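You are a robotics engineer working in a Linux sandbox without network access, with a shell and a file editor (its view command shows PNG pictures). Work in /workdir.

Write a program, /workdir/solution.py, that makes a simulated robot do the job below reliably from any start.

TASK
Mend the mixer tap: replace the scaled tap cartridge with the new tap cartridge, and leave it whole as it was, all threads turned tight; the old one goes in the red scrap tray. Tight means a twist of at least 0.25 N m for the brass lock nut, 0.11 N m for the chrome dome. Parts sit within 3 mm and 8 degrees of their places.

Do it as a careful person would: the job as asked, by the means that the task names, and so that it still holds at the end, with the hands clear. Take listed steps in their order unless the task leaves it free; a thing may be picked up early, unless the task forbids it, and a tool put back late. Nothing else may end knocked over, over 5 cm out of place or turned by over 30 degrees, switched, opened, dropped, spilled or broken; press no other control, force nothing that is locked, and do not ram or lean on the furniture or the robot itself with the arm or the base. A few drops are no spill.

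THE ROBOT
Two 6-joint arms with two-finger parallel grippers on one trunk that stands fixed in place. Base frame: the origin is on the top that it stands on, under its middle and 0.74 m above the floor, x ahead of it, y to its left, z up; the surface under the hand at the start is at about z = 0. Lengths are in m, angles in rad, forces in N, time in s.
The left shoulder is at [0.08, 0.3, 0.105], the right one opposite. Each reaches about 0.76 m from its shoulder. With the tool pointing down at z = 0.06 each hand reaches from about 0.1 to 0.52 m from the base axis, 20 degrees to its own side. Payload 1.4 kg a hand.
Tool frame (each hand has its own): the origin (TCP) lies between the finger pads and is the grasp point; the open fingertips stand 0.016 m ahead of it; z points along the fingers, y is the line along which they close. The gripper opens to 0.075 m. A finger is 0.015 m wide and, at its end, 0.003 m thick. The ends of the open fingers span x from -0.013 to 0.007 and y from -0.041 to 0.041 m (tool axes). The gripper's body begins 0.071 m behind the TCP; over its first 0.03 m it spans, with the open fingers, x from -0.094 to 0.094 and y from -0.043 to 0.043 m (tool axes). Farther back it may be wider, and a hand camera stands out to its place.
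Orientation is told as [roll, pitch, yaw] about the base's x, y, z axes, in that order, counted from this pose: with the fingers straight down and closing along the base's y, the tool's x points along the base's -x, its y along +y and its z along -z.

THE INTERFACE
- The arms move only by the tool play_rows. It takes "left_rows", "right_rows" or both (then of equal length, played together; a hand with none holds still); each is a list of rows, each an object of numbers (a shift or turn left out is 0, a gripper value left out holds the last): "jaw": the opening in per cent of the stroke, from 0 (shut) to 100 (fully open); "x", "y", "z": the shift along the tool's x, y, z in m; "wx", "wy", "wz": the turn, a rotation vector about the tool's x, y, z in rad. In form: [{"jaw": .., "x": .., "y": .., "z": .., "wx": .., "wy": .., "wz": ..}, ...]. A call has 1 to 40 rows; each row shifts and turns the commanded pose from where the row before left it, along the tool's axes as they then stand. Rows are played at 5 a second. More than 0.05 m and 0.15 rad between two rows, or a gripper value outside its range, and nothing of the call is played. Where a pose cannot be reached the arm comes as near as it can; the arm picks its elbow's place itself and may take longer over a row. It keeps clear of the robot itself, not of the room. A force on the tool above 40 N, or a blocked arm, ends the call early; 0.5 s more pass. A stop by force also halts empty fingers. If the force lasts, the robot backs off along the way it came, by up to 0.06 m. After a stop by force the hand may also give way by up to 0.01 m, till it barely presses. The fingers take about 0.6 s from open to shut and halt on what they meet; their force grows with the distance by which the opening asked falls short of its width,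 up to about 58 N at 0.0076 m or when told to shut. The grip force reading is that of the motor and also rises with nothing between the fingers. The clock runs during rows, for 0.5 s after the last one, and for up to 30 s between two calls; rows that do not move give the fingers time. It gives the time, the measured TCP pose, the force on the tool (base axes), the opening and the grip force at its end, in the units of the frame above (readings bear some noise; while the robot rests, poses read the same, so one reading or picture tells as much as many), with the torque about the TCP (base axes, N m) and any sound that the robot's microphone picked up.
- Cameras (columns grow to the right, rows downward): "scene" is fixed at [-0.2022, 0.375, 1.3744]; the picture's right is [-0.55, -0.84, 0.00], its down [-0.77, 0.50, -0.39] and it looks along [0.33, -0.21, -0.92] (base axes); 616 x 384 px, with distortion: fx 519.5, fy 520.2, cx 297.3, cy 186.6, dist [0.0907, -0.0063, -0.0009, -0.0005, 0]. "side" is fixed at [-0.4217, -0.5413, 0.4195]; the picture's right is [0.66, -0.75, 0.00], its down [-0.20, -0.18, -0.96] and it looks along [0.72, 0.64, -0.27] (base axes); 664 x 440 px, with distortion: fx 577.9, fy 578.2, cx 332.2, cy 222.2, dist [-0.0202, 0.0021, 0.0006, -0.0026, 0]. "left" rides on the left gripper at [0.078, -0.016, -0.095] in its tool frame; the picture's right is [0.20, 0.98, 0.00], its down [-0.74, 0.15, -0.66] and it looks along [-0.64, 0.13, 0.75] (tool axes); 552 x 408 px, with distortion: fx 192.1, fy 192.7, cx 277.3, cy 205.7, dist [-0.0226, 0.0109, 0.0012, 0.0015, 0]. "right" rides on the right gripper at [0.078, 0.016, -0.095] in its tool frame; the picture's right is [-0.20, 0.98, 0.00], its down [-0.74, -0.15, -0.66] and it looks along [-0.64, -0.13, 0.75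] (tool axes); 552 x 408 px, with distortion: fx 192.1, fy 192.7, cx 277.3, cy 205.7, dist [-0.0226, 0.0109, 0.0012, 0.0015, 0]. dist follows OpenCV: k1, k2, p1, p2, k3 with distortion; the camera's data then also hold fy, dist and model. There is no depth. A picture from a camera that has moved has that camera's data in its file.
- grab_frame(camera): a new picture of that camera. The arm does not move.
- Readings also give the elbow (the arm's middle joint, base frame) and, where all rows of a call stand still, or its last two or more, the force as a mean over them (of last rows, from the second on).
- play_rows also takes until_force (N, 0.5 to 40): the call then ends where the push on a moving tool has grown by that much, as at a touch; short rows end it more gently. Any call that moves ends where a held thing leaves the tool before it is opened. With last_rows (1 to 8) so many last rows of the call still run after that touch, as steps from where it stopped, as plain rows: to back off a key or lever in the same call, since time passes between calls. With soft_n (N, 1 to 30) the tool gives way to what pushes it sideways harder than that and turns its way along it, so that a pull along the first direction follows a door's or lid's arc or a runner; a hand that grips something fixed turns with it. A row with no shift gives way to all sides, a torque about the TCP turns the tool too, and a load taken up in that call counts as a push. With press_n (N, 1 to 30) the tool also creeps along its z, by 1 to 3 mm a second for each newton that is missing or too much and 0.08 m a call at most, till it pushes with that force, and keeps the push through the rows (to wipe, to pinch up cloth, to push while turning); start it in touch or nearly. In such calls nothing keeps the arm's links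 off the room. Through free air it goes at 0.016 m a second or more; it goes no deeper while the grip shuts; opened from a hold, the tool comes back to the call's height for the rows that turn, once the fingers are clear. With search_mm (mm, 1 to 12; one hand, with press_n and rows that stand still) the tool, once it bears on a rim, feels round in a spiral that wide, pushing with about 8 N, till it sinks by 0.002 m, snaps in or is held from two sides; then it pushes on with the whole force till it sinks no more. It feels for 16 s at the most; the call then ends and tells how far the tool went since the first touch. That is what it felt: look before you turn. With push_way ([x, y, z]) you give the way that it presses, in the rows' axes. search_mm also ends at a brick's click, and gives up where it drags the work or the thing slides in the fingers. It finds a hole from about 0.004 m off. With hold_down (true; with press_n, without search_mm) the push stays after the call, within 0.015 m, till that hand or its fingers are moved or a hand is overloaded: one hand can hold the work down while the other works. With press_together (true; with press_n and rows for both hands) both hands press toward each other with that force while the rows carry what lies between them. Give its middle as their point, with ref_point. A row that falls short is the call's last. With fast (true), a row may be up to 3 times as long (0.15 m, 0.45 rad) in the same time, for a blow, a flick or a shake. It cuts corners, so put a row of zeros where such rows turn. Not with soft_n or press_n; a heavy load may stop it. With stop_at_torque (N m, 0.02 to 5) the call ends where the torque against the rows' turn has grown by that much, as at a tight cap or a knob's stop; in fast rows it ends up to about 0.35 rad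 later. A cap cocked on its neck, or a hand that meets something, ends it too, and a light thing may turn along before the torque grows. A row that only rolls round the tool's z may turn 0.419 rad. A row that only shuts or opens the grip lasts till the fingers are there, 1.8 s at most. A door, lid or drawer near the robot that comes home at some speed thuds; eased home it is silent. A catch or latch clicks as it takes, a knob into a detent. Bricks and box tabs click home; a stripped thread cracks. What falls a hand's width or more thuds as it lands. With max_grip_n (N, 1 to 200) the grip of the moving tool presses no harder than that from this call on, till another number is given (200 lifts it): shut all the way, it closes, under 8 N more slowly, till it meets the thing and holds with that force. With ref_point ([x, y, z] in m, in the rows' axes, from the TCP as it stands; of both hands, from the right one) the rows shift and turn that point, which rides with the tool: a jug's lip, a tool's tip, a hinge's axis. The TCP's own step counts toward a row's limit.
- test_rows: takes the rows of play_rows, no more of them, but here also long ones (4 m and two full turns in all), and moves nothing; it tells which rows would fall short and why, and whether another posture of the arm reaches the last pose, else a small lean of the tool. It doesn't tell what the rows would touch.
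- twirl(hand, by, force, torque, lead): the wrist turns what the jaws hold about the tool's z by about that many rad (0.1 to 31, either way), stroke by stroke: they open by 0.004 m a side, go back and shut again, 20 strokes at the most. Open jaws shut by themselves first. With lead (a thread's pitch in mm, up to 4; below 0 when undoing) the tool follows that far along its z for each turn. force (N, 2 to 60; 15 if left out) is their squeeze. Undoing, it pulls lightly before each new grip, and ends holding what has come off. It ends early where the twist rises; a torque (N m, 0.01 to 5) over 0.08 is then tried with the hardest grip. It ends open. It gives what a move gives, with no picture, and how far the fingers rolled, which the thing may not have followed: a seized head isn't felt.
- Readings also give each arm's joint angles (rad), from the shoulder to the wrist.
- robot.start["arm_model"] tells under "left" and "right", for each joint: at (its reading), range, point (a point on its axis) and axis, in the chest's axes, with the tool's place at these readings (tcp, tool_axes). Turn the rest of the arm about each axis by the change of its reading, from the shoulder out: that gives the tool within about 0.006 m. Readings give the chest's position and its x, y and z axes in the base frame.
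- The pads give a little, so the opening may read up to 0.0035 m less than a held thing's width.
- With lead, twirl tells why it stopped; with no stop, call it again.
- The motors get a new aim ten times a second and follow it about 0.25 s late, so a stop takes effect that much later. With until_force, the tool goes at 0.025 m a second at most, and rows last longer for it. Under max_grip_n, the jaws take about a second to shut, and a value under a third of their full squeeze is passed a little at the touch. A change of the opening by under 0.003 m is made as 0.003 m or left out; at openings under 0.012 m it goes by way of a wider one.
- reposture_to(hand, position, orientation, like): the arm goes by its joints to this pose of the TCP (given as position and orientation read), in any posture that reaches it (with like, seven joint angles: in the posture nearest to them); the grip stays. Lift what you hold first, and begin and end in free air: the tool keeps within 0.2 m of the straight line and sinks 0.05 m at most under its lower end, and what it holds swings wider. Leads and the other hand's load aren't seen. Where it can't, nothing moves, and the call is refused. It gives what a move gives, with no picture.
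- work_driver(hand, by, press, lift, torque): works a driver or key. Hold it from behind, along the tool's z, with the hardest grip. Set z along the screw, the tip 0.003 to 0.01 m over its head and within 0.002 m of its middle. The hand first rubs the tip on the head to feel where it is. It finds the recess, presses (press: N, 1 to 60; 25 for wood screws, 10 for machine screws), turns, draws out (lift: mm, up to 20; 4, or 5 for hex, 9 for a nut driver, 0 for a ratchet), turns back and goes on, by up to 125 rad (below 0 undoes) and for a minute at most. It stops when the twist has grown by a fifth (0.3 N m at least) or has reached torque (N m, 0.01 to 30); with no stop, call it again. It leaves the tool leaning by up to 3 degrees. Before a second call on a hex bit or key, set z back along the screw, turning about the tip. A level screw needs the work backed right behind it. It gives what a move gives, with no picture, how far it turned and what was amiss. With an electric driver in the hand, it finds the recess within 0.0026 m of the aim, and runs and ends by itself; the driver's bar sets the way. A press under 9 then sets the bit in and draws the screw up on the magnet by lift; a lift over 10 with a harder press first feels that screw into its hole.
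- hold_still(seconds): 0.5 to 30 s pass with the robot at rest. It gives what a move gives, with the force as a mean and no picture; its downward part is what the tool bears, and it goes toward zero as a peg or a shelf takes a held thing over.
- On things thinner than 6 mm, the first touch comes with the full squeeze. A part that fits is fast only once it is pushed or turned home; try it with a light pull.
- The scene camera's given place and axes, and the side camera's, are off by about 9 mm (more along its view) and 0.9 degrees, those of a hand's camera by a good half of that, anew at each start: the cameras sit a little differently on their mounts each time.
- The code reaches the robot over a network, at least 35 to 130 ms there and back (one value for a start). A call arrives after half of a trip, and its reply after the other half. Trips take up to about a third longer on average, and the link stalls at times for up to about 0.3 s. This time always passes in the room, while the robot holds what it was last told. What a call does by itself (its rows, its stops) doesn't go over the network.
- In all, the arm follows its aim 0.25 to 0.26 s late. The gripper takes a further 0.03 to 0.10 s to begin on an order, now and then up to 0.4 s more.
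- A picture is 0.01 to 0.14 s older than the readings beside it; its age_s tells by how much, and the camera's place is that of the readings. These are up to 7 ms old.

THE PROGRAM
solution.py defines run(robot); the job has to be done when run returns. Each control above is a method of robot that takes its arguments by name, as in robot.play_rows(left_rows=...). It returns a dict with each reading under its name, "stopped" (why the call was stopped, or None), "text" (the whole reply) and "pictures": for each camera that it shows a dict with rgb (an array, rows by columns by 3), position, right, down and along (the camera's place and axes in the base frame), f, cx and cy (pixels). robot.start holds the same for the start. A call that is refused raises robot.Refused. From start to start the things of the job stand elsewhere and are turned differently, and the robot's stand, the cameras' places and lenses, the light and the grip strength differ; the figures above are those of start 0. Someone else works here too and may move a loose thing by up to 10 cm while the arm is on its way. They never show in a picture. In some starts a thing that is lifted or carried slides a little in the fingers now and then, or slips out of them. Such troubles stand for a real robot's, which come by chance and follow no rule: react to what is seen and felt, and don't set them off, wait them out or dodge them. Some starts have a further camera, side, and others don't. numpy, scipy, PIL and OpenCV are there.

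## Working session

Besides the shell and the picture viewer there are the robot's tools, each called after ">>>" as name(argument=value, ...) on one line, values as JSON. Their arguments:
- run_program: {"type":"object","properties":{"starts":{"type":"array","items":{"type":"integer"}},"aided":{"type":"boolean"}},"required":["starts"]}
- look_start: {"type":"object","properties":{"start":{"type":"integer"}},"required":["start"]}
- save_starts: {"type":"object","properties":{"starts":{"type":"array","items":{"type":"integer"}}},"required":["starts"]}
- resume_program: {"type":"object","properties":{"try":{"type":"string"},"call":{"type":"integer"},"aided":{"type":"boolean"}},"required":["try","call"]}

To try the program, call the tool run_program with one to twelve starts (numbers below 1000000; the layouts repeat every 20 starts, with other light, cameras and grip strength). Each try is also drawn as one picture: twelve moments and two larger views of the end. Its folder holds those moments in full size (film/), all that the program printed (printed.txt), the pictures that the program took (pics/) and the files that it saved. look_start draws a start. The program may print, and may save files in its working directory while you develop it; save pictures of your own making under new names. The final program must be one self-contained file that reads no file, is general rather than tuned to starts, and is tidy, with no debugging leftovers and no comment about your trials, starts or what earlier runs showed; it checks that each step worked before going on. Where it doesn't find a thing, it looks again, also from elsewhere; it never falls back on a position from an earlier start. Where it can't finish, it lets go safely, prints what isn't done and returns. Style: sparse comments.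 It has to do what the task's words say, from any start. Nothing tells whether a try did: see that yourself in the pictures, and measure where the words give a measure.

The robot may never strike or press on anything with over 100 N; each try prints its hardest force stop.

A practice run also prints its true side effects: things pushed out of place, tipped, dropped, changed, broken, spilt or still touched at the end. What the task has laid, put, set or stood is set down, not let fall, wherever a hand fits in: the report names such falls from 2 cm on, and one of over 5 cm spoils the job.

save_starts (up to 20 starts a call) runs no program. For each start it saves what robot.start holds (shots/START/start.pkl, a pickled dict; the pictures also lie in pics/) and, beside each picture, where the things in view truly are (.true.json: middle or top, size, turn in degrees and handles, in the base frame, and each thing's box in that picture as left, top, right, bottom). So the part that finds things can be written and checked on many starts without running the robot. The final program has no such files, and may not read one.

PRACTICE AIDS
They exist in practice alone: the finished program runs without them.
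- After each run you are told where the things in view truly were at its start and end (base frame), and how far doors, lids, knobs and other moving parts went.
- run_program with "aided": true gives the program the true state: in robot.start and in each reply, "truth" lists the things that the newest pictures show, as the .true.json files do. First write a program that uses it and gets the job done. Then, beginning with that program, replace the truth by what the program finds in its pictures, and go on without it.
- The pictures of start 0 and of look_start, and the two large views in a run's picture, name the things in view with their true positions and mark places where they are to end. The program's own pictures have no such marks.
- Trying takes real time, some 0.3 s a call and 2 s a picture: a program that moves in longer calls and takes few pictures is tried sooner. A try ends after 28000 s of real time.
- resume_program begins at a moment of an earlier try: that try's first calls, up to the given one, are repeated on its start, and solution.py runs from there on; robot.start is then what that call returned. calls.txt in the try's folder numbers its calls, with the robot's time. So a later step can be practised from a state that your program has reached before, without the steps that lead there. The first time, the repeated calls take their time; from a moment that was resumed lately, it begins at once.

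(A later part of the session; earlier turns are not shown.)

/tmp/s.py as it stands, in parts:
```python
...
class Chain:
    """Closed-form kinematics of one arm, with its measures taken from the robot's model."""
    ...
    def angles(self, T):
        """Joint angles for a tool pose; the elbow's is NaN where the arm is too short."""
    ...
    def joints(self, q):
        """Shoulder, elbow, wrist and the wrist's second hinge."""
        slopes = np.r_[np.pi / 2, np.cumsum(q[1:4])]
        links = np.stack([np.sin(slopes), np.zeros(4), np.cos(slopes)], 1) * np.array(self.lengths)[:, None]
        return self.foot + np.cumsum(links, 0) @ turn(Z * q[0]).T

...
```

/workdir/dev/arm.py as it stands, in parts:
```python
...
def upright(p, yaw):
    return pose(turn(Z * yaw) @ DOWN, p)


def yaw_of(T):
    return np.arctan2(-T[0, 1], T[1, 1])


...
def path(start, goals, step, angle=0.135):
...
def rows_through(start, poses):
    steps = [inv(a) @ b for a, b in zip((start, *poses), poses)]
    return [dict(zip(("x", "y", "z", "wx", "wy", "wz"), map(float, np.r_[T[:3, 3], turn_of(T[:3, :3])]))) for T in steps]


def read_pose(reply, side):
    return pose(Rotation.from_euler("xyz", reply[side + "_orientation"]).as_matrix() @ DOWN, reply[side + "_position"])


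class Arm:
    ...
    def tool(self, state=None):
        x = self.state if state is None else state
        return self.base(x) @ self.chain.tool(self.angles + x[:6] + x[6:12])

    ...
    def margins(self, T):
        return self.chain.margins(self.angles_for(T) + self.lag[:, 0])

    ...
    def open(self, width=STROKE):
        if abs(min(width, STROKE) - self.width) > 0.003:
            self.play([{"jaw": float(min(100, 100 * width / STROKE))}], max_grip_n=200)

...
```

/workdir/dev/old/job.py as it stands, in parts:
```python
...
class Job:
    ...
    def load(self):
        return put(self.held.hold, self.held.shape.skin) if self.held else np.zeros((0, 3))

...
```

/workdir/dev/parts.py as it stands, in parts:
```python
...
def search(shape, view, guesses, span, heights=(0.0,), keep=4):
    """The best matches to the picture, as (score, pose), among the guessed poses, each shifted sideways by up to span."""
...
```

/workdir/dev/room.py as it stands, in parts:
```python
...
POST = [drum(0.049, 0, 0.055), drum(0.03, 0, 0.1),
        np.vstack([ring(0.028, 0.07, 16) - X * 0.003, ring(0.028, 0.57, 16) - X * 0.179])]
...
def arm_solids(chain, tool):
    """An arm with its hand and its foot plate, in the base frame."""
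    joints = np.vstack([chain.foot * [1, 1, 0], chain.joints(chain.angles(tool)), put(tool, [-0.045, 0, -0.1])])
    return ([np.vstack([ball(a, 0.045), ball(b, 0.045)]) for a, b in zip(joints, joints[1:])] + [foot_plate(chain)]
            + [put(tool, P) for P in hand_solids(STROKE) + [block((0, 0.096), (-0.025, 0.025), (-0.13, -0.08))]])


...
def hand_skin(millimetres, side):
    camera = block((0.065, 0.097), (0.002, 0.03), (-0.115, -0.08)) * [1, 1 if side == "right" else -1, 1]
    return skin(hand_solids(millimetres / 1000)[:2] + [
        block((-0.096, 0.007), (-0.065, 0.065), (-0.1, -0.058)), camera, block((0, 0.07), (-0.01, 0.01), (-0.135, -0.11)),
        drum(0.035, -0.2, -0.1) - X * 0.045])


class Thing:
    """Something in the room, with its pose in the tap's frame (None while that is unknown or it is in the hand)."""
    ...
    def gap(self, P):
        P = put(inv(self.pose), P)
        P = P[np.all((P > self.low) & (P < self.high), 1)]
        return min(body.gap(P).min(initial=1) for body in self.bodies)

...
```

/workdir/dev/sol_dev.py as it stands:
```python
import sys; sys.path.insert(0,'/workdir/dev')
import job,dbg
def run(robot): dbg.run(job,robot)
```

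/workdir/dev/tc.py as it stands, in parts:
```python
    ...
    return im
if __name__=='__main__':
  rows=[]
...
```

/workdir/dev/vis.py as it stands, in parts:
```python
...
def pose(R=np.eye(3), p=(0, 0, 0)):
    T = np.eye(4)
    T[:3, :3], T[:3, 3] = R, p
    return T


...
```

```bash
cd /workdir; dev/so 039; dev/lg 039_start236 '==|->|!' 170 | tail -70
```

```text
--- 039_start225 418 == END t641.1 cpu16
--- 039_start227 642 == END t771.9 cpu29
471 -> pick dome False
483 -> hunt dome true[168.2 35.8 0] tilt0 yaw88
--- 039_start229 434 == END t649.7 cpu34
166 -> hunt new true[-29.2 161.7 0] tilt0 yaw174
--- 039_start230 454 == END t696.6 cpu16
--- 039_start232 428 == END t611.8 cpu15
--- 039_start234 464 == END t688.9 cpu18
184 !!SETBACK the arm finds no way to the tap with the new
231 stop row 7: the force on the tool passed its limit at 42 N (the readings are from after the stop
--- 039_start236 767 == END t669.0 cpu37
521 stop row 1: the held thing left the tool
533 !!SETBACK the arm finds no way to the tap with the new
669 !!TEXT right hand out of reach approached as far as the arm can: row 2 (row 2: the arm would mee
--- 039_start237 481 == END t715.0 cpu41
400 -> pick lever False
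413 -> hunt lever true[-110.6 -54.4 0] tilt0 yaw92
--- 039_start238 489 == END t669.3 cpu17
--- 039_start239 438 == END t631.9 cpu15
--- 039_start240 493 == END t682.5 cpu16
--- 039_start243 481 == END t682.6 cpu16
711 !travel False p[385.1 115.1 140] tilt[0 0] yaw45 0.5
712 !test right hand would fall short: row 1 (row 1: the arm would meet the other arm; short by 0.005 m and 0 rad; another posture of the arm reaches the last pose)
713 !test right hand would fall short: row 1 (row 1: the arm would meet the other arm; short by 0.011 m and 0 rad; another posture of the arm reaches the last pose)
714 !test right hand would fall short: row 1 (row 1: the arm would meet the other arm; short by 0.014 m and 0 rad; another posture of the arm reaches the last pose)
715 !test right hand would fall short: row 1 (row 1: the arm would meet the other arm; short by 0.015 m and 0 rad; another posture of the arm reaches the last pose)
716 !test right hand would fall short: row 1 (row 1: the arm would meet the other arm; short by 0.016 m and 0 rad; another posture of the arm reaches the last pose)
717 !test right hand would fall short: row 1 (row 1: the arm would meet the other arm; short by 0.016 m and 0 rad; another posture of the arm reaches the last pose)
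718 !test right hand would fall short: row 1 (row 1: the arm would meet the other arm; short by 0.011 m and 0 rad; another posture of the arm reaches the last pose)
719 !test right hand would fall short: row 1 (row 1: the arm would meet the other arm; short by 0.015 m and 0 rad; another posture of the arm reaches the last pose)
719 !travel False p[286.4 -49.4 140] tilt[0 0] yaw30 0.6
720 !test right hand would fall short: row 1 (row 1: the arm would meet the other arm; short by 0.011 m and 0 rad; another posture of the arm reaches the last pose)
721 !test right hand would fall short: row 1 (row 1: the arm would meet the other arm; short by 0.014 m and 0 rad; another posture of the arm reaches the last pose)
722 !test right hand would fall short: row 1 (row 1: the arm would meet the other arm; short by 0.015 m and 0 rad; another posture of the arm reaches the last pose)
723 !test right hand would fall short: row 1 (row 1: the arm would meet the other arm; short by 0.016 m and 0 rad; another posture of the arm reaches the last pose)
724 !test right hand would fall short: row 1 (row 1: the arm would meet the other arm; short by 0.016 m and 0 rad; another posture of the arm reaches the last pose)
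725 !test right hand would fall short: row 1 (row 1: the arm would meet the other arm; short by 0.011 m and 0 rad; another posture of the arm reaches the last pose)
726 !test right hand would fall short: row 1 (row 1: the arm would meet the other arm; short by 0.015 m and 0 rad; another posture of the arm reaches the last pose)
727 !test right hand would fall short: row 1 (row 1: the arm would meet the other arm; short by 0.005 m and 0 rad; another posture of the arm reaches the last pose)
727 !travel False p[310.5 172.4 140] tilt[0 0] yaw60 0.5
728 !test right hand would fall short: row 1 (row 1: the arm would meet the other arm; short by 0.005 m and 0 rad; another posture of the arm reaches the last pose)
729 !test right hand would fall short: row 1 (row 1: the arm would meet the other arm; short by 0.011 m and 0 rad; another posture of the arm reaches the last pose)
730 !test right hand would fall short: row 1 (row 1: the arm would meet the other arm; short by 0.014 m and 0 rad; another posture of the arm reaches the last pose)
731 !test right hand would fall short: row 1 (row 1: the arm would meet the other arm; short by 0.015 m and 0 rad; another posture of the arm reaches the last pose)
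732 !test right hand would fall short: row 1 (row 1: the arm would meet the other arm; short by 0.016 m and 0 rad; another posture of the arm reaches the last pose)
733 !test right hand would fall short: row 1 (row 1: the arm would meet the other arm; short by 0.016 m and 0 rad; another posture of the arm reaches the last pose)
734 !test right hand would fall short: row 1 (row 1: the arm would meet the other arm; short by 0.011 m and 0 rad; another posture of the arm reaches the last pose)
735 !test right hand would fall short: row 1 (row 1: the arm would meet the other arm; short by 0.015 m and 0 rad; another posture of the arm reaches the last pose)
735 !travel False p[257.8 -12.1 140] tilt[0 0] yaw45 0.5
736 !test right hand would fall short: row 1 (row 1: the arm would meet the other arm; short by 0.005 m and 0 rad; another posture of the arm reaches the last pose)
737 !test right hand would fall short: row 1 (row 1: the arm would meet the other arm; short by 0.011 m and 0 rad; another posture of the arm reaches the last pose)
738 !test right hand would fall short: row 1 (row 1: the arm would meet the other arm; short by 0.014 m and 0 rad; another posture of the arm reaches the last pose)
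739 !test right hand would fall short: row 1 (row 1: the arm would meet the other arm; short by 0.015 m and 0 rad; another posture of the arm reaches the last pose)
740 !test right hand would fall short: row 1 (row 1: the arm would meet the other arm; short by 0.016 m and 0 rad; another posture of the arm reaches the last pose)
741 !test right hand would fall short: row 1 (row 1: the arm would meet the other arm; short by 0.016 m and 0 rad; another posture of the arm reaches the last pose)
742 !test right hand would fall short: row 1 (row 1: the arm would meet the other arm; short by 0.011 m and 0 rad; another posture of the arm reaches the last pose)
743 !test right hand would fall short: row 1 (row 1: the arm would meet the other arm; short by 0.015 m and 0 rad; another posture of the arm reaches the last pose)
743 !travel False p[300.2 30.3 140] tilt[0 0] yaw45 0.5
744 !test right hand would fall short: row 1 (row 1: the arm would meet the other arm; short by 0.005 m and 0 rad; another posture of the arm reaches the last pose)
745 !test right hand would fall short: row 1 (row 1: the arm would meet the other arm; short by 0.011 m and 0 rad; another posture of the arm reaches the last pose)
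746 !test right hand would fall short: row 1 (row 1: the arm would meet the other arm; short by 0.014 m and 0 rad; another posture of the arm reaches the last pose)
747 !test right hand would fall short: row 1 (row 1: the arm would meet the other arm; short by 0.015 m and 0 rad; another posture of the arm reaches the last pose)
748 !test right hand would fall short: row 1 (row 1: the arm would meet the other arm; short by 0.016 m and 0 rad; another posture of the arm reaches the last pose)
749 !test right hand would fall short: row 1 (row 1: the arm would meet the other arm; short by 0.016 m and 0 rad; another posture of the arm reaches the last pose)
750 !test right hand would fall short: row 1 (row 1: the arm would meet the other arm; short by 0.011 m and 0 rad; another posture of the arm reaches the last pose)
751 !test right hand would fall short: row 1 (row 1: the arm would meet the other arm; short by 0.015 m and 0 rad; another posture of the arm reaches the last pose)
751 !travel False p[342.7 72.7 140] tilt[0 0] yaw45 0.5
752 !test right hand would fall short: row 1 (row 1: the arm would meet the other arm; short by 0.011 m and 0 rad; another posture of the arm reaches the last pose)
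753 !test right hand would fall short: row 1 (row 1: the arm would meet the other arm; short by 0.014 m and 0 rad; another posture of the arm reaches the last pose)
754 !test right hand would fall short: row 1 (row 1: the arm would meet the other arm; short by 0.015 m and 0 rad; another posture of the arm reaches the last pose)
755 !test right hand would fall short: row 1 (row 1: the arm would meet the other arm; short by 0.016 m and 0 rad; another posture of the arm reaches the last pose)
756 !test right hand would fall short: row 1 (row 1: the arm would meet the other arm; short by 0.016 m and 0 rad; another posture of the arm reaches the last pose)
757 !test right hand would fall short: row 1 (row 1: the arm would meet the other arm; short by 0.011 m and 0 rad; another posture of the arm reaches the last pose)
758 !test right hand would fall short: row 1 (row 1: the arm would meet the other arm; short by 0.015 m and 0 rad; another posture of the arm reaches the last pose)
759 !test right hand would fall short: row 1 (row 1: the arm would meet the other arm; short by 0.005 m and 0 rad; another posture of the arm reaches the last pose)
759 !travel False p[385.1 115.1 140] tilt[0 0] yaw45 0.5
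760 !test right hand would fall short: row 1 (row 1: the arm would meet the other arm; short by 0.005 m and 0 rad; another posture of the arm reaches the last pose)
761 !test right hand would fall short: row 1 (row 1: the arm would meet the other arm; short by 0.011 m and 0 rad; another posture of the arm reaches the last pose)
762 !test right hand would fall short: row 1 (row 1: the arm would meet the other arm; short by 0.014 m and 0 rad; another posture of the arm reaches the last pose)
763 !test right hand would fall short: row 1 (row 1: the arm would meet the other arm; short by 0.015 m and 0 rad; another posture of the arm reaches the last pose)
764 !test right hand would fall short: row 1 (row 1: the arm would meet the other arm; short by 0.016 m and 0 rad; another posture of the arm reaches the last pose)
765 !test right hand would fall short: row 1 (row 1: the arm would meet the other arm; short by 0.016 m and 0 rad; another posture of the arm reaches the last pose)
766 !test right hand would fall short: row 1 (row 1: the arm would meet the other arm; short by 0.011 m and 0 rad; another posture of the arm reaches the last pose)
767 !test right hand would fall short: row 1 (row 1: the arm would meet the other arm; short by 0.015 m and 0 rad; another posture of the arm reaches the last pose)
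767 !travel False p[286.4 -49.4 140] tilt[0 0] yaw30 0.5
767 == END t669 cpu37
== FINAL lever true[124.9 106 0] tilt0 yaw-44
== FINAL dome true[12.4 169.6 0] tilt0 yaw0
== FINAL lock nut true[157.5 -318.4 0] tilt0 yaw170
== FINAL scaled true[110.2 228.8 4] tilt0 yaw-31
== FINAL new true[-23.2 259.1 0] tilt0 yaw30
```

```bash
cd /workdir; awk '$1>=400 && $1<=676' runs/039_start236/log.txt | grep -v "!test" | grep -E "==|->|!|travel" | cut -c1-230 | head -90; awk '$1>=400 && $1<=676' runs/039_start236/log.txt | grep "!test" | cut -c1-130 | sed 's/short by.*//' | awk '{k=$0; sub(/^[0-9]+ /,"",k); sub(/row [0-9]+ \(row [0-9]+/,"",k); if (k!=l) print; l=k}' | head -30
```

```text
402 !travel False p[-26.9, 256.8, 64.8] tilt[0.0, 0.0] yaw117.4 0.0
404 approach/travel t528.0 p[-29.0, 258.2, 92.8] tilt[0.2, -0.2] yaw27.5 off [0.8, -0.9, 2.1] F [0.4, 2.6, 1.5] Mz 0.02 w 0.0343 g 0.1
404 -> approach new cartridge 0.008 0.026 [0.0, 0.0, 0.0] 0.03
405 -> sight new cartridge True 0.65 p[-25.8, 259.3, -0.6] tilt[0.0, 0.0]^ yaw27.3 true[-24.1 258.5 0] tilt0 yaw31
407 -> sight new cartridge True 0.69 p[-24.7, 259.6, -1.3] tilt[0.0, 0.0]^ yaw28.4 true[-24.1 258.5 0] tilt0 yaw31
409 -> pick new cartridge True
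410 -> check_hold new cartridge True 0.43 hold p[-0.5, 0.0, 62.3] tilt[0.6, 0.0] yaw-0.0 at p[-24.9, 257.3, 17.3] tilt[-0.5, 0.1]^ yaw26.7 true[-23.1 256.9 16] tilt1 yaw28
410 == park t532.1 cpu16
412 park/travel t535.8 p[-28.4, 259.2, 80.4] tilt[-0.2, -0.3] yaw30.1 off [1.0, 0.5, -0.1] F [0.9, 2.3, -0.3] Mz 0.01 w 0.0082 g 43.3
413 -> check_hold new cartridge True 0.45 hold p[-0.4, 0.0, 61.8] tilt[0.8, 0.0] yaw0.0 at p[-27.2, 259.4, 19.0] tilt[-0.5, -0.1]^ yaw30.0 true[-24.1 258.5 17] tilt1 yaw31
416 -> sink new cartridge 0.001
422 face/travel t545.7 p[-40.4, 233.5, 104.8] tilt[-0.2, 0.2] yaw15.0 off [-0.1, -0.1, 0.2] F [0.3, 1.3, 1.1] Mz 0.03 w 0.0748 g 0.0
423 -> sight new cartridge True 0.71 p[-29.9, 264.9, 1.0] tilt[0.0, 0.0]^ yaw26.6 true[-26.7 262.9 0] tilt0 yaw29
425 face/travel t547.6 p[-35.8, 236.4, 108.3] tilt[-0.4, 0.3] yaw30.1 off [0.5, -1.4, -3.3] F [-0.5, -2.7, -1.0] Mz 0.0 w 0.0748 g 0.0
426 -> sight new cartridge True 0.63 p[-29.6, 264.8, 0.9] tilt[0.0, 0.0]^ yaw32.8 true[-26.7 262.9 0] tilt0 yaw29
428 face/travel t551.6 p[0.3, 259.1, 106.5] tilt[-0.4, 1.3] yaw119.8 off [0.1, 0.3, -1.5] F [-0.7, -3.0, -0.9] Mz -0.03 w 0.0748 g 0.0
429 -> sight new cartridge True 0.69 p[-30.2, 262.8, 0.4] tilt[0.0, 0.0]^ yaw26.3 true[-26.7 262.9 0] tilt0 yaw29
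429 -> find_rib new cartridge True [0.8345, 0.1548] p[-30.2, 262.8, 0.4] tilt[0.0, 0.0]^ yaw26.3 true[-26.7 262.9 0] tilt0 yaw29
432 !travel False p[-29.8, 261.9, 65.9] tilt[0.0, 0.0] yaw116.3 0.0
434 approach/travel t556.5 p[-29.0, 261.8, 91.7] tilt[0.2, -0.3] yaw-153.9 off [-0.3, 1.5, 4.2] F [0.0, 2.6, 0.2] Mz -0.04 w 0.034 g 0.1
434 -> approach new cartridge 0.008 0.026 [180.0, 0.0, 0.0] 0.03
435 -> sight new cartridge True 0.69 p[-29.9, 264.1, 0.5] tilt[0.0, 0.0]^ yaw26.1 true[-26.7 262.9 0] tilt0 yaw29
437 -> sight new cartridge True 0.71 p[-29.3, 264.0, 0.4] tilt[0.0, 0.0]^ yaw25.9 true[-26.7 262.9 0] tilt0 yaw29
440 -> sight new cartridge True 0.7 p[-30.1, 264.8, 0.8] tilt[0.0, 0.0]^ yaw25.0 true[-26.7 262.9 0] tilt0 yaw29
442 -> pick new cartridge True
443 -> check_hold new cartridge True 0.47 hold p[-1.3, 0.0, 64.0] tilt[0.7, 0.0] yaw180.0 at p[-30.1, 264.7, 22.4] tilt[0.5, 0.2]^ yaw26.1 true[-27.2 263.8 21] tilt0 yaw26
443 == park t562.9 cpu17
445 park/travel t566.6 p[-26.7, 258.9, 78.6] tilt[0.7, -0.4] yaw-149.9 off [-0.4, 0.9, 3.4] F [-0.5, 4.3, -0.4] Mz -0.02 w 0.0082 g 41.3
446 -> check_hold new cartridge True 0.47 hold p[-1.1, 0.0, 63.0] tilt[1.1, 0.0] yaw-180.0 at p[-25.8, 257.6, 14.5] tilt[0.1, 1.1]^ yaw29.9 true[-23.6 257.7 12] tilt1 yaw30
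448 -> sink new cartridge 0.0002
454 face/travel t580.5 p[-39.1, 231.2, 104.4] tilt[0.4, 0.5] yaw15.1 off [-0.9, 0.4, 0.6] F [0.9, 1.4, -0.4] Mz 0.01 w 0.0748 g 0.0
455 -> sight new cartridge True 0.72 p[-26.3, 259.9, -0.5] tilt[0.0, 0.0]^ yaw26.8 true[-24.6 259.4 0] tilt0 yaw30
457 face/travel t582.5 p[-32.0, 231.1, 105.1] tilt[-0.1, -0.2] yaw29.8 off [0.3, -1.2, -0.1] F [0.1, 0.7, -0.2] Mz -0.03 w 0.0748 g 0.0
458 -> sight new cartridge True 0.64 p[-26.8, 260.9, -0.0] tilt[0.0, 0.0]^ yaw33.4 true[-24.6 259.4 0] tilt0 yaw30
460 face/travel t586.4 p[5.2, 254.3, 106.8] tilt[-0.5, 1.1] yaw119.6 off [-2.0, 1.2, -1.8] F [-1.0, -3.4, -1.2] Mz 0.0 w 0.0748 g 0.0
461 -> sight new cartridge True 0.68 p[-27.8, 259.1, -0.4] tilt[0.0, 0.0]^ yaw28.5 true[-24.6 259.4 0] tilt0 yaw30
461 -> find_rib new cartridge True [0.8376, 0.1499] p[-27.8, 259.1, -0.4] tilt[0.0, 0.0]^ yaw28.5 true[-24.6 259.4 0] tilt0 yaw30
463 !travel False p[-27.4, 258.2, 65.1] tilt[0.0, 0.0] yaw118.5 0.0
465 approach/travel t591.4 p[-28.8, 258.7, 92.9] tilt[0.0, -0.3] yaw29.1 off [0.1, -0.1, 2.2] F [0.5, 1.8, -0.1] Mz 0.01 w 0.034 g 0.1
465 -> approach new cartridge 0.008 0.026 [0.0, 0.0, 0.0] 0.03
466 -> sight new cartridge True 0.68 p[-26.0, 260.2, -0.7] tilt[0.0, 0.0]^ yaw28.0 true[-24.6 259.4 0] tilt0 yaw30
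470 -> sight new cartridge True 0.69 p[-24.9, 261.2, -0.8] tilt[0.0, 0.0]^ yaw28.9 true[-24.6 259.4 0] tilt0 yaw30
472 -> pick new cartridge True
473 -> check_hold new cartridge True 0.44 hold p[-1.0, 0.0, 65.2] tilt[0.8, 0.0] yaw-0.0 at p[-25.1, 260.7, 23.3] tilt[-0.6, -0.5]^ yaw28.0 true[-22.8 258.2 22] tilt0 yaw28
473 == park t597.1 cpu18
475 park/travel t600.8 p[-27.7, 261.3, 81.4] tilt[-0.6, -0.4] yaw29.8 off [0.1, -1.7, 1.8] F [-0.1, 3.2, 0.3] Mz 0.01 w 0.0082 g 43.0
476 -> check_hold new cartridge True 0.45 hold p[-1.4, 0.0, 68.5] tilt[1.5, 0.0] yaw0.0 at p[-26.0, 261.7, 13.0] tilt[-0.8, -0.3]^ yaw29.8 true[-23.8 259.9 11] tilt1 yaw30
478 -> sink new cartridge 0.001
484 face/travel t610.0 p[-40.2, 230.5, 106.8] tilt[-0.1, -0.0] yaw14.7 off [1.1, 0.7, -1.8] F [0.6, 1.5, 1.1] Mz 0.01 w 0.0745 g 0.1
485 -> sight new cartridge True 0.72 p[-27.1, 257.8, -0.2] tilt[0.0, 0.0]^ yaw26.3 true[-23.1 256.8 0] tilt0 yaw30
487 face/travel t611.9 p[-32.3, 227.4, 104.4] tilt[-0.1, -0.2] yaw30.2 off [-0.2, 0.4, 0.6] F [-1.1, -2.6, -0.3] Mz 0.0 w 0.0745 g 0.1
488 -> sight new cartridge True 0.64 p[-25.4, 258.9, -0.2] tilt[0.0, 0.0]^ yaw27.2 true[-23.1 256.8 0] tilt0 yaw30
490 face/travel t615.9 p[6.2, 254.1, 105.9] tilt[-0.0, 0.1] yaw119.9 off [-1.6, -0.7, -0.9] F [-0.1, -3.3, -1.1] Mz -0.01 w 0.0745 g 0.1
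491 -> sight new cartridge True 0.65 p[-26.8, 256.5, 0.4] tilt[0.0, 0.0]^ yaw26.7 true[-23.1 256.8 0] tilt0 yaw30
491 -> find_rib new cartridge True [0.8191, 0.1945] p[-26.8, 256.5, 0.4] tilt[0.0, 0.0]^ yaw26.7 true[-23.1 256.8 0] tilt0 yaw30
494 !!TEXT right hand out of reach, approached as far as the arm can: row 3 (row 3: the arm would meet the other arm; short by 0.007 m and 0.017 rad)
495 approach/travel t619.2 p[-19.9, 256.1, 99.1] tilt[-0.5, 1.3] yaw117.6 off [0.0, 0.0, 0.0] F [0.1, 2.1, 1.3] Mz -0.02 w 0.0347 g 0.1
497 approach/travel t620.5 p[-25.7, 255.4, 103.5] tilt[-0.6, 1.8] yaw117.1 off [-0.7, 0.3, -7.6] F [-0.3, -2.4, -1.1] Mz 0.02 w 0.0347 g 0.1
497 -> approach new cartridge 0.008 0.026 [90.0, 0.0, 0.0] 0.03
498 -> sight new cartridge True 0.71 p[-26.9, 257.4, 0.3] tilt[0.0, 0.0]^ yaw27.4 true[-23.1 256.8 0] tilt0 yaw30
499 !!TEXT right hand out of reach, approached as far as the arm can: row 1 (row 1: the arm would meet the other arm; short by 0.006 m and 0.017 rad)
501 -> sight new cartridge True 0.69 p[-27.2, 257.8, 0.3] tilt[0.0, 0.0]^ yaw28.2 true[-23.1 256.8 0] tilt0 yaw30
502 !!TEXT right hand out of reach, approached as far as the arm can: row 1 (row 1: the arm would meet the other arm; short by 0.007 m and 0.017 rad)
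504 -> sight new cartridge True 0.7 p[-27.2, 257.6, 0.4] tilt[0.0, 0.0]^ yaw28.9 true[-23.1 256.8 0] tilt0 yaw30
505 !!TEXT right hand out of reach, approached as far as the arm can: row 1 (row 1: the arm would meet the other arm; short by 0.006 m and 0.017 rad)
507 -> sight new cartridge True 0.69 p[-27.4, 257.7, 0.5] tilt[0.0, 0.0]^ yaw29.4 true[-23.1 256.8 0] tilt0 yaw30
508 !!TEXT right hand out of reach, approached as far as the arm can: row 1 (row 1: the arm would meet the other arm; short by 0.009 m and 0.017 rad)
510 -> sight new cartridge True 0.69 p[-27.3, 257.6, 0.7] tilt[0.0, 0.0]^ yaw29.6 true[-23.1 256.8 0] tilt0 yaw30
511 !!TEXT right hand out of reach, approached as far as the arm can: row 2 (row 2: the arm would meet the other arm; short by 0.007 m and 0.017 rad)
513 -> sight new cartridge True 0.69 p[-26.9, 256.3, 1.2] tilt[0.0, 0.0]^ yaw29.4 true[-23.1 256.8 0] tilt0 yaw30
519 -> sight new cartridge True 0.69 p[-26.3, 256.5, 0.7] tilt[0.0, 0.0]^ yaw29.4 true[-23.1 256.8 0] tilt0 yaw30
521 !!TEXT stopped in row 1 (right hand): the held thing left the tool; the commanded pose is now the measured one
523 !!TEXT right hand out of reach, approached as far as the arm can: row 2 (row 2: the arm would meet the other arm; short by 0.01 m and 0.0 rad)
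524 -> pick new cartridge True
525 -> check_hold new cartridge True 0.47 hold p[-0.9, 0.0, 68.3] tilt[0.0, 0.0] yaw90.0 at p[-27.8, 260.2, 9.3] tilt[0.4, -1.3]^ yaw29.8 true[-23.3 259.1 7] tilt1 yaw29
525 == offer t638.5 cpu20
533 !travel False p[-0.0, -0.9, 148.3] tilt[-0.0, -0.0] yaw90.0 0.8
533 !!SETBACK the arm finds no way to the tap with the new cartridge
533 == park t638.5 cpu21
541 !travel False p[-26.7, 259.6, 68.3] tilt[0.0, -0.0] yaw180.0 0.5
549 !travel False p[-91.6, 181.4, 68.3] tilt[0.0, -0.0] yaw150.0 0.4
557 !travel False p[-127.2, 178.2, 68.3] tilt[0.0, -0.0] yaw150.0 0.4
565 !travel False p[-113.6, 186.6, 68.3] tilt[0.0, -0.0] yaw150.0 0.4
573 !travel False p[-40.3, 251.2, 68.3] tilt[0.0, -0.0] yaw180.0 0.5
581 !travel False p[-32.0, 237.1, 68.3] tilt[0.0, -0.0] yaw150.0 0.4
587 !!TEXT right hand out of reach, approached as far as the arm can: row 1 (row 1: the arm would meet the other arm; short by 0.004 m and 0.0 rad)
588 park/travel t649.6 p[-27.2, 257.6, 77.2] tilt[-0.3, 1.2] yaw119.8 off [0.0, 0.0, 0.0] F [1.4, 2.5, 0.3] Mz 0.03 w 0.0082 g 45.5
595 !travel False p[120.8, 49.5, 68.3] tilt[-0.0, -0.0] yaw90.0 1.1
603 !travel False p[-136.9, 191.4, 68.3] tilt[-0.0, -0.0] yaw60.0 0.5
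603 == give_up t649.6 cpu26
401 !test right hand would fall short: row 4, 6 (row 4: the arm would meet the other arm; 
402 !test right hand would fall short: row 5 (row 5: the arm would meet the other arm; 
431 !test right hand would fall short: row 3, 5 (row 3: the arm would meet the other arm; 
432 !test right hand would fall short: row 4, 5 (row 4: the arm would meet the other arm; 
463 !test right hand would fall short: row 5 (row 5: the arm would meet the other arm; 
600 !test right hand would fall short: row 1, 2, 4, 5, 6 (row 1: the arm would meet the other arm; 
601 !test right hand would fall short: row 1 (row 1: the arm would meet the other arm; 
659 !test right hand would fall short: row 1, 2 (row 1: the arm would meet the other arm; 
660 !test right hand would fall short: row 1 (row 1: the arm would meet the other arm; 
```

View /workdir/runs/039_start236/film.png

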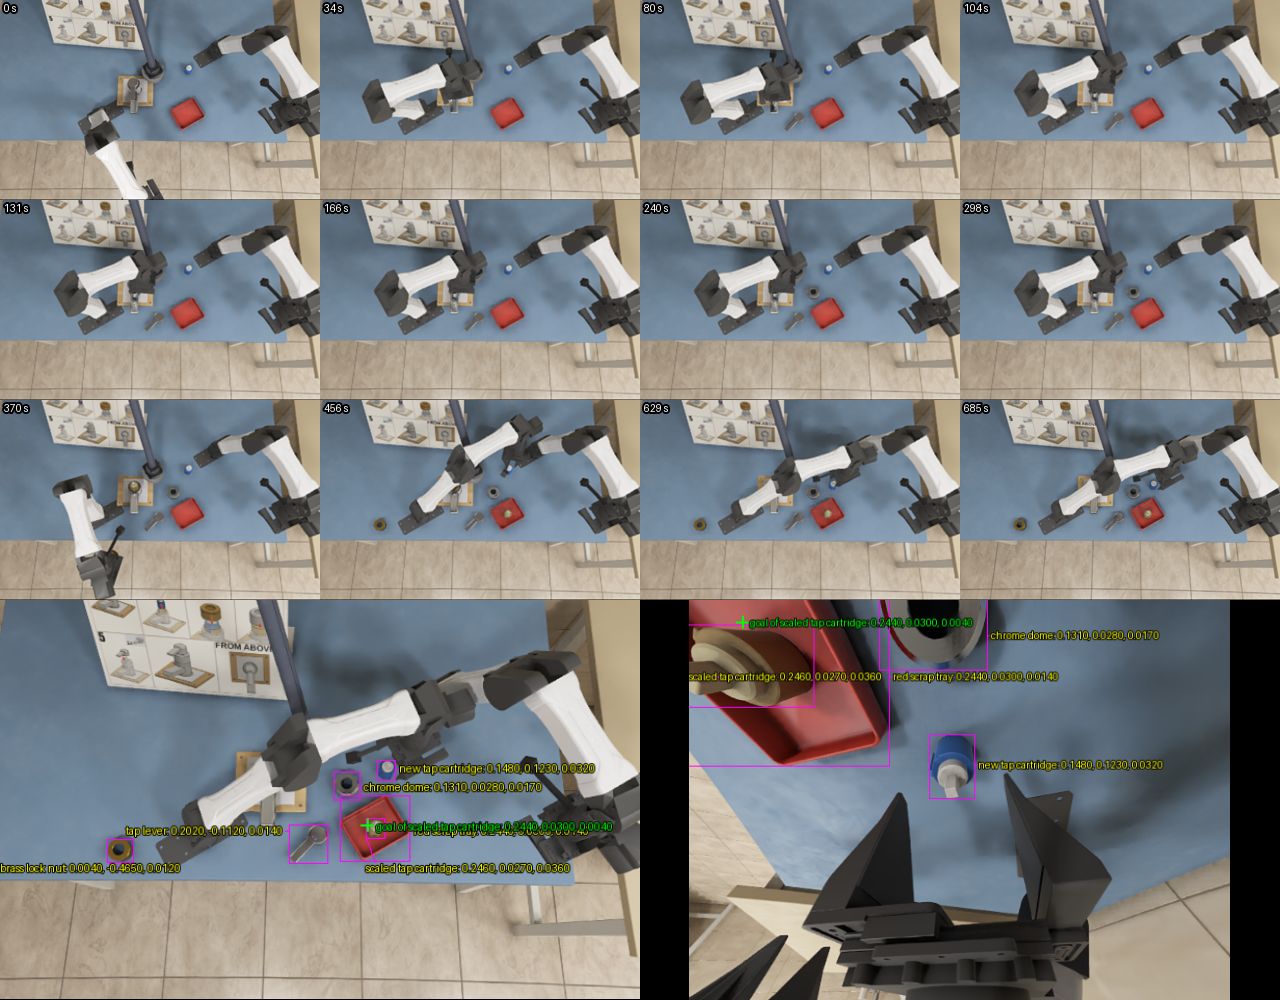

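```bash
cd /workdir; cat > solution.py <<'EOF'
import sys; sys.path.insert(0,'/workdir/dev')
import job,pickle,re,numpy as np
from job import *
def run(robot):
    r=robot.start;rng=np.random.default_rng(1);out=[]
    chains={s:Chain(r["arm_model"][s],np.array(r["chest position"])) for s in("left","right")}
    for n in range(500):
        side,idle=(("left","right"),("right","left"))[n%2];c=chains[side];s=1 if idle=='left' else -1
        z=rng.uniform(0.015,0.16);yaw=s*np.pi/2+rng.uniform(-2.0,2.0)
        kind=n//2%3
        if kind<2:
            a=rng.uniform(-0.4,1.3);d=np.array([np.sin(a),-s*np.cos(a),0]);f=chains[idle].foot*[1,1,0]
            A,B=upright(f+d*0.29+Z*z,yaw),upright(f+d*0.06+Z*z,yaw)
        else:
            a=rng.uniform(-1.4,1.4);d=np.array([np.cos(a),np.sin(a),0]);f=np.zeros(3)
            A,B=upright(f+d*0.24+Z*z,yaw),upright(f+d*0.02+Z*z,yaw)
        if c.margins(c.angles(A)).min()<0.02: continue
        T0=read_pose(r,side);q0,q1=c.angles(T0),c.angles(A)
        poses=[c.tool(q) for q in np.linspace(q0,q1,5)[1:]]+[pose(A[:3,:3],A[:3,3]+(B-A)[:3,3]*t) for t in np.linspace(0,1,37)[1:]]
        t=robot.test_rows(**{side+"_rows":rows_through(T0,poses)})["text"]
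        out.append((side,kind,poses,t))
    pickle.dump((out,{k:v for k,v in r.items() if k!='pictures'}),open('probe.pkl','wb'))
EOF
```

```text
(no output)
```

>>> run_program(starts=[236], aided=true)

```text
start 236: the program ran to its end; ended at 25 s after 298 calls; force stops 0; side effects: none; picture: runs/040_start236/film.png
truly, at the start (base frame, m): new tap cartridge middle [0.074, 0.144, 0.032], turned -130.0 degrees; chrome dome middle [0.033, -0.111, 0.085], turned 59.0 degrees; tap lever middle [0.058, -0.126, 0.117], turned 59.0 degrees; red scrap tray top [0.243, 0.03, 0.004], turned -91.0 degrees; red scrap tray middle [0.243, 0.03, 0.014], turned 89.0 degrees
truly, at the end (base frame, m): new tap cartridge middle [0.074, 0.144, 0.032], turned -130.0 degrees; chrome dome middle [0.033, -0.111, 0.085], turned 59.0 degrees; tap lever middle [0.058, -0.126, 0.117], turned 59.0 degrees; red scrap tray top [0.243, 0.03, 0.004], turned -91.0 degrees; red scrap tray middle [0.243, 0.03, 0.014], turned 89.0 degrees
```

```bash
cd /workdir/dev; cp sol_dev.py ../solution.py; cat > /tmp/pr.py <<'EOF'
import sys;sys.path.insert(0,'/workdir/dev')
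from job import *
import pickle,re,collections
out,r=pickle.load(open('/workdir/runs/040_start236/probe.pkl','rb'))
chains={s:Chain(r["arm_model"][s],np.array(r["chest position"])) for s in("left","right")}
print(collections.Counter((k,re.sub(r'.*\(row \d+: ([^;]*);.*',r'\1',t.split('\n')[0])[:60]) for s,k,p,t in out))
D=[]
for side,kind,poses,t in out:
    m=re.search(r"\(row (\d+): ([^;]*); short by ([\d.]+)",t)
    if not m or int(m[1])<6: continue
    idle='left' if side=='right' else 'right';c=chains[side];T=poses[int(m[1])-1]
    th=Thing('i',arm_solids(chains[idle],read_pose(r,idle)),np.eye(4));post=Thing('p',POST,np.eye(4))
    hand=put(T,hand_skin(75,side));j=c.joints(c.angles(T));links=np.vstack([np.linspace(a,b,9) for a,b in zip(j,j[1:])])
    D.append((m[2],kind,side,T,th.gap(hand),th.gap(links)-.045,post.gap(hand),post.gap(links)-.045,float(m[3])))
if __name__=='__main__':
  for why in set(d[0] for d in D):
    E=[d for d in D if d[0]==why];print(why,len(E))
    if 'other' in why:
        for d in sorted(E,key=lambda d:-min(d[4:6]))[::3]: print(d[1],d[2],(d[3][:3,3]*1000).round(),round(np.degrees(yaw_of(d[3]))),np.round(np.array(d[4:])*1000))
    elif 'meet' in why: print(np.sort([round(min(d[6:8])*1000) for d in E]))
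  for s in chains: print(s,chains[s].angles(read_pose(r,s)).round(2),chains[s].foot)
EOF
python /tmp/pr.py
```

```text
Counter({(2, "the arm would meet the robot's body"): 94, (1, "the arm would meet the robot's body"): 51, (0, "the arm would meet the robot's body"): 40, (0, 'joint 4 at its end (1 is at the shoulder)'): 40, (1, 'joint 4 at its end (1 is at the shoulder)'): 27, (1, 'the arm would meet the other arm'): 24, (0, 'the arm would meet the other arm'): 19, (2, 'the arm would meet the other arm'): 2, (2, 'every row is in reach'): 1})
joint 4 at its end (1 is at the shoulder) 67
the arm would meet the other arm 43
0 left [ 155. -131.   35.] -107 [ 39.  30.  91. 101.   7.]
1 left [ 104. -131.   44.] -95 [27. 39. 58. 79.  4.]
1 left [ 161. -134.   27.] -99 [ 33.  25. 103.  95.   5.]
1 left [ 101. -163.   73.] -16 [19. 28. 99. 92.  7.]
0 right [ 98. 136.  67.] 100 [18. 42. 60. 72.  5.]
0 left [ 133. -184.   65.] 11 [  16.   26. 1000.   80.    4.]
0 right [113. 174.  60.] 168 [11. 45. 88. 59.  4.]
1 right [124. 137.  29.] 62 [10. 27. 54. 98.  7.]
1 right [184. 150.  72.] 148 [  8.  28. 114.  94.   8.]
0 left [ 143. -146.   50.] -58 [ 8. 20. 74. 76.  7.]
1 right [146. 148.  19.] 148 [ 6. 34. 90. 83.  4.]
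0 left [ 132. -148.   44.] -149 [ 3. 45. 81. 78.  6.]
1 right [ 92. 161.  61.] 145 [ 1. 47. 72. 49.  9.]
0 left [  87. -147.   34.] -116 [-2. 39. 63. 55.  7.]
1 right [ 98. 149.  67.] 122 [-9. 41. 70. 60.  5.]
the arm would meet the robot's body 86
[-16 -16 -16 -13 -13 -13 -13 -12 -12 -12 -12 -11 -11  -9  -9  -9  -8  -8
  -8  -8  -8  -7  -6  -6  -6  -5  -5  -5  -5  -5  -5  -5  -5  -5  -4  -4
  -4  -4  -4  -4  -4  -4  -3  -3  -3  -3  -3  -3  -3  -3  -3  -3  -3  -3
  -2  -2  -2  -2  -2  -2  -2  -2  -2  -1  -1  -1  -1  -1   0   0   0   0
   0   0   1   1   1   3   3   4   4  44  56  58  77  93]
left [-0.01  0.43  1.07  1.64 -0.01 -0.01] [0.06   0.2999 0.1049]
right [0.01 0.44 1.04 1.67 0.01 0.01] [ 0.06   -0.3001  0.1049]
```

```bash
cd /workdir/dev; cat > /tmp/pr2.py <<'EOF'
import sys;sys.path.insert(0,'/tmp')
from pr import *
np.set_printoptions(linewidth=200,suppress=True)
for d in D:
    if 'other' not in d[0]: continue
    side,T=d[2],d[3];idle='left' if side=='right' else 'right';c,o=chains[side],chains[idle]
    j=c.joints(c.angles(T));oj=np.vstack([o.foot*[1,1,0],o.foot,o.joints(o.angles(read_pose(r,idle)))])
    O=np.vstack([np.linspace(a,b,30) for a,b in zip(oj,oj[1:])])
    def dist(P): 
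        M=np.linalg.norm(np.atleast_2d(P)[:,None]-O,axis=2);return M.min()*1000
    h=hand_skin(75,side);H=put(T,h);M=np.linalg.norm(H[:,None]-O,axis=2);i,k=np.unravel_index(M.argmin(),M.shape)
    print(side[0],(T[:3,3]*1000).round(),round(np.degrees(yaw_of(T))),'wrist',round(dist(j[2])),'hinge',round(dist(j[3])),'axis',round(dist(put(T,np.linspace([0,0,0],[0,0,-.2],20)))),'hand',round(M.min()*1000),(h[i]*1000).round(),'seg',k//30,'short',d[-1]*1000)
print(chains['left'].offset,chains['left'].lengths)
for d in D:
    if 'body' in d[0] and min(d[6:8])>0.02: print(d[2],(d[3][:3,3]*1000).round(),round(np.degrees(yaw_of(d[3]))),np.round(np.array(d[4:])*1000))
EOF
python /tmp/pr2.py | tail -n +2
```

```text
r [146. 148.  19.] 148 wrist 134 hinge 129 axis 152 hand 48 [ -96.  -65. -100.] seg 2 short 4.0
l [ 127. -132.   21.] -83 wrist 125 hinge 125 axis 168 hand 66 [-96. -65. -89.] seg 1 short 8.0
r [108. 152.  16.] 36 wrist 122 hinge 125 axis 148 hand 67 [ -78.   65. -100.] seg 2 short 9.0
l [ 101. -137.   30.] -59 wrist 129 hinge 125 axis 163 hand 48 [ -96.  -65. -100.] seg 2 short 8.0
r [122. 143.  76.] 128 wrist 142 hinge 129 axis 156 hand 41 [ -96.  -65. -100.] seg 2 short 5.0
r [ 98. 149.  67.] 122 wrist 144 hinge 128 axis 151 hand 35 [-96. -65. -89.] seg 2 short 5.0
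l [ 149. -157.   34.] -154 wrist 131 hinge 124 axis 143 hand 42 [ -96.   65. -100.] seg 2 short 8.0
r [167. 153.  71.] 157 wrist 136 hinge 129 axis 146 hand 49 [-96. -65. -89.] seg 2 short 3.0
l [ 188. -162.   20.] -162 wrist 123 hinge 126 axis 145 hand 53 [ -96.   65. -100.] seg 2 short 5.0
l [ 129. -132.   46.] -110 wrist 134 hinge 127 axis 167 hand 71 [ -96.   32. -100.] seg 2 short 4.0
l [  87. -147.   34.] -116 wrist 141 hinge 125 axis 153 hand 39 [ -96.   65. -100.] seg 2 short 7.0
r [149. 156.  23.] 64 wrist 104 hinge 113 axis 143 hand 49 [ -96.   65. -100.] seg 2 short 5.0
l [ 132. -148.   44.] -149 wrist 144 hinge 133 axis 152 hand 47 [-96.  65. -76.] seg 2 short 6.0
l [ 120. -136.   38.] -103 wrist 130 hinge 122 axis 164 hand 69 [ -96.   19. -100.] seg 2 short 8.0
l [ 104. -131.   44.] -95 wrist 138 hinge 128 axis 169 hand 73 [ -96.    9. -100.] seg 2 short 4.0
r [144. 154.  46.] 49 wrist 112 hinge 119 axis 145 hand 61 [ -89.   65. -100.] seg 2 short 3.0
r [105. 137.  39.] 140 wrist 156 hinge 143 axis 162 hand 52 [-96. -65. -58.] seg 1 short 5.0
r [124. 137.  29.] 62 wrist 124 hinge 125 axis 162 hand 51 [ -96.   65. -100.] seg 2 short 7.0
r [149. 142.  61.] 134 wrist 134 hinge 127 axis 157 hand 48 [ -96.  -65. -100.] seg 2 short 3.0
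l [ 155. -131.   35.] -107 wrist 128 hinge 128 axis 169 hand 83 [ -96.   -5. -100.] seg 2 short 7.0
l [  85. -146.   75.] -47 wrist 134 hinge 124 axis 154 hand 39 [-96. -65. -78.] seg 2 short 6.0
r [ 98. 136.  67.] 100 wrist 142 hinge 128 axis 164 hand 63 [ -96.  -42. -100.] seg 2 short 5.0
r [102. 137.  47.] 56 wrist 130 hinge 126 axis 163 hand 47 [ -96.   65. -100.] seg 2 short 4.0
l [ 147. -141.   47.] -67 wrist 118 hinge 122 axis 158 hand 50 [ -96.  -65. -100.] seg 2 short 7.0
l [  95. -135.   34.] -94 wrist 135 hinge 124 axis 165 hand 68 [ -96.    9. -100.] seg 2 short 8.0
l [ 199. -138.   77.] -141 wrist 134 hinge 134 axis 164 hand 68 [ -96.   65. -100.] seg 2 short 4.0
r [ 92. 161.  61.] 145 wrist 153 hinge 135 axis 139 hand 35 [-96. -65. -58.] seg 0 short 9.0
l [ 204. -180.   26.] -173 wrist 114 hinge 120 axis 134 hand 50 [ -96.   65. -100.] seg 2 short 8.0
r [184. 150.  72.] 148 wrist 128 hinge 126 axis 151 hand 49 [ -96.  -65. -100.] seg 2 short 8.0
l [ 143. -146.   50.] -58 wrist 116 hinge 120 axis 153 hand 51 [ -96.  -65. -100.] seg 2 short 7.0
r [ 98. 136.  66.] 71 wrist 134 hinge 124 axis 164 hand 56 [-96.  65. -58.] seg 2 short 5.0
l [ 148. -156.   22.] -151 wrist 129 hinge 123 axis 144 hand 41 [ -96.   65. -100.] seg 2 short 8.0
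r [ 76. 158.  76.] 22 wrist 136 hinge 127 axis 142 hand 52 [ -89.   65. -100.] seg 2 short 4.0
l [ 193. -167.   31.] -167 wrist 123 hinge 125 axis 141 hand 52 [ -96.   65. -100.] seg 2 short 6.0
l [ 178. -146.   22.] -117 wrist 114 hinge 120 axis 158 hand 80 [ -96.   -5. -100.] seg 2 short 7.0
l [ 133. -184.   65.] 11 wrist 123 hinge 127 axis 115 hand 57 [   7.  -65. -100.] seg 2 short 4.0
r [113. 174.  60.] 168 wrist 148 hinge 131 axis 126 hand 50 [-85. -65. -58.] seg 0 short 4.0
r [100. 143.  18.] 37 wrist 131 hinge 131 axis 157 hand 66 [ -89.   65. -100.] seg 2 short 4.0
l [  93. -135.   61.] -99 wrist 144 hinge 130 axis 165 hand 65 [ -96.   46. -100.] seg 2 short 5.0
l [  84. -140.   67.] -91 wrist 143 hinge 127 axis 160 hand 64 [ -96.   32. -100.] seg 2 short 6.0
r [163. 135.  51.] 125 wrist 130 hinge 128 axis 165 hand 72 [ -96.  -51. -100.] seg 2 short 4.0
l [ 161. -134.   27.] -99 wrist 122 hinge 125 axis 167 hand 79 [ -96.  -42. -100.] seg 2 short 5.0
l [ 101. -163.   73.] -16 wrist 128 hinge 124 axis 137 hand 63 [ -52.  -65. -100.] seg 2 short 7.0
[ 0.04399712 -0.00005177  0.16636706] [np.float64(0.020000999975001255), np.float64(0.2640369292352871), np.float64(0.25223962813166373), np.float64(0.07394382275281627)]
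left [  89. -141.   31.] -36 [15. 35. 56. 95.  8.]
left [  88. -153.   67.] -10 [ 30.  44.  77. 103.   5.]
left [  71. -151.   49.] 3 [21. 57. 58. 95.  8.]
left [ 106. -164.   39.] -4 [ 11.  34.  93. 107.   7.]
left [ 142. -146.   18.] 178 [22. 62. 44. 83.  6.]
```

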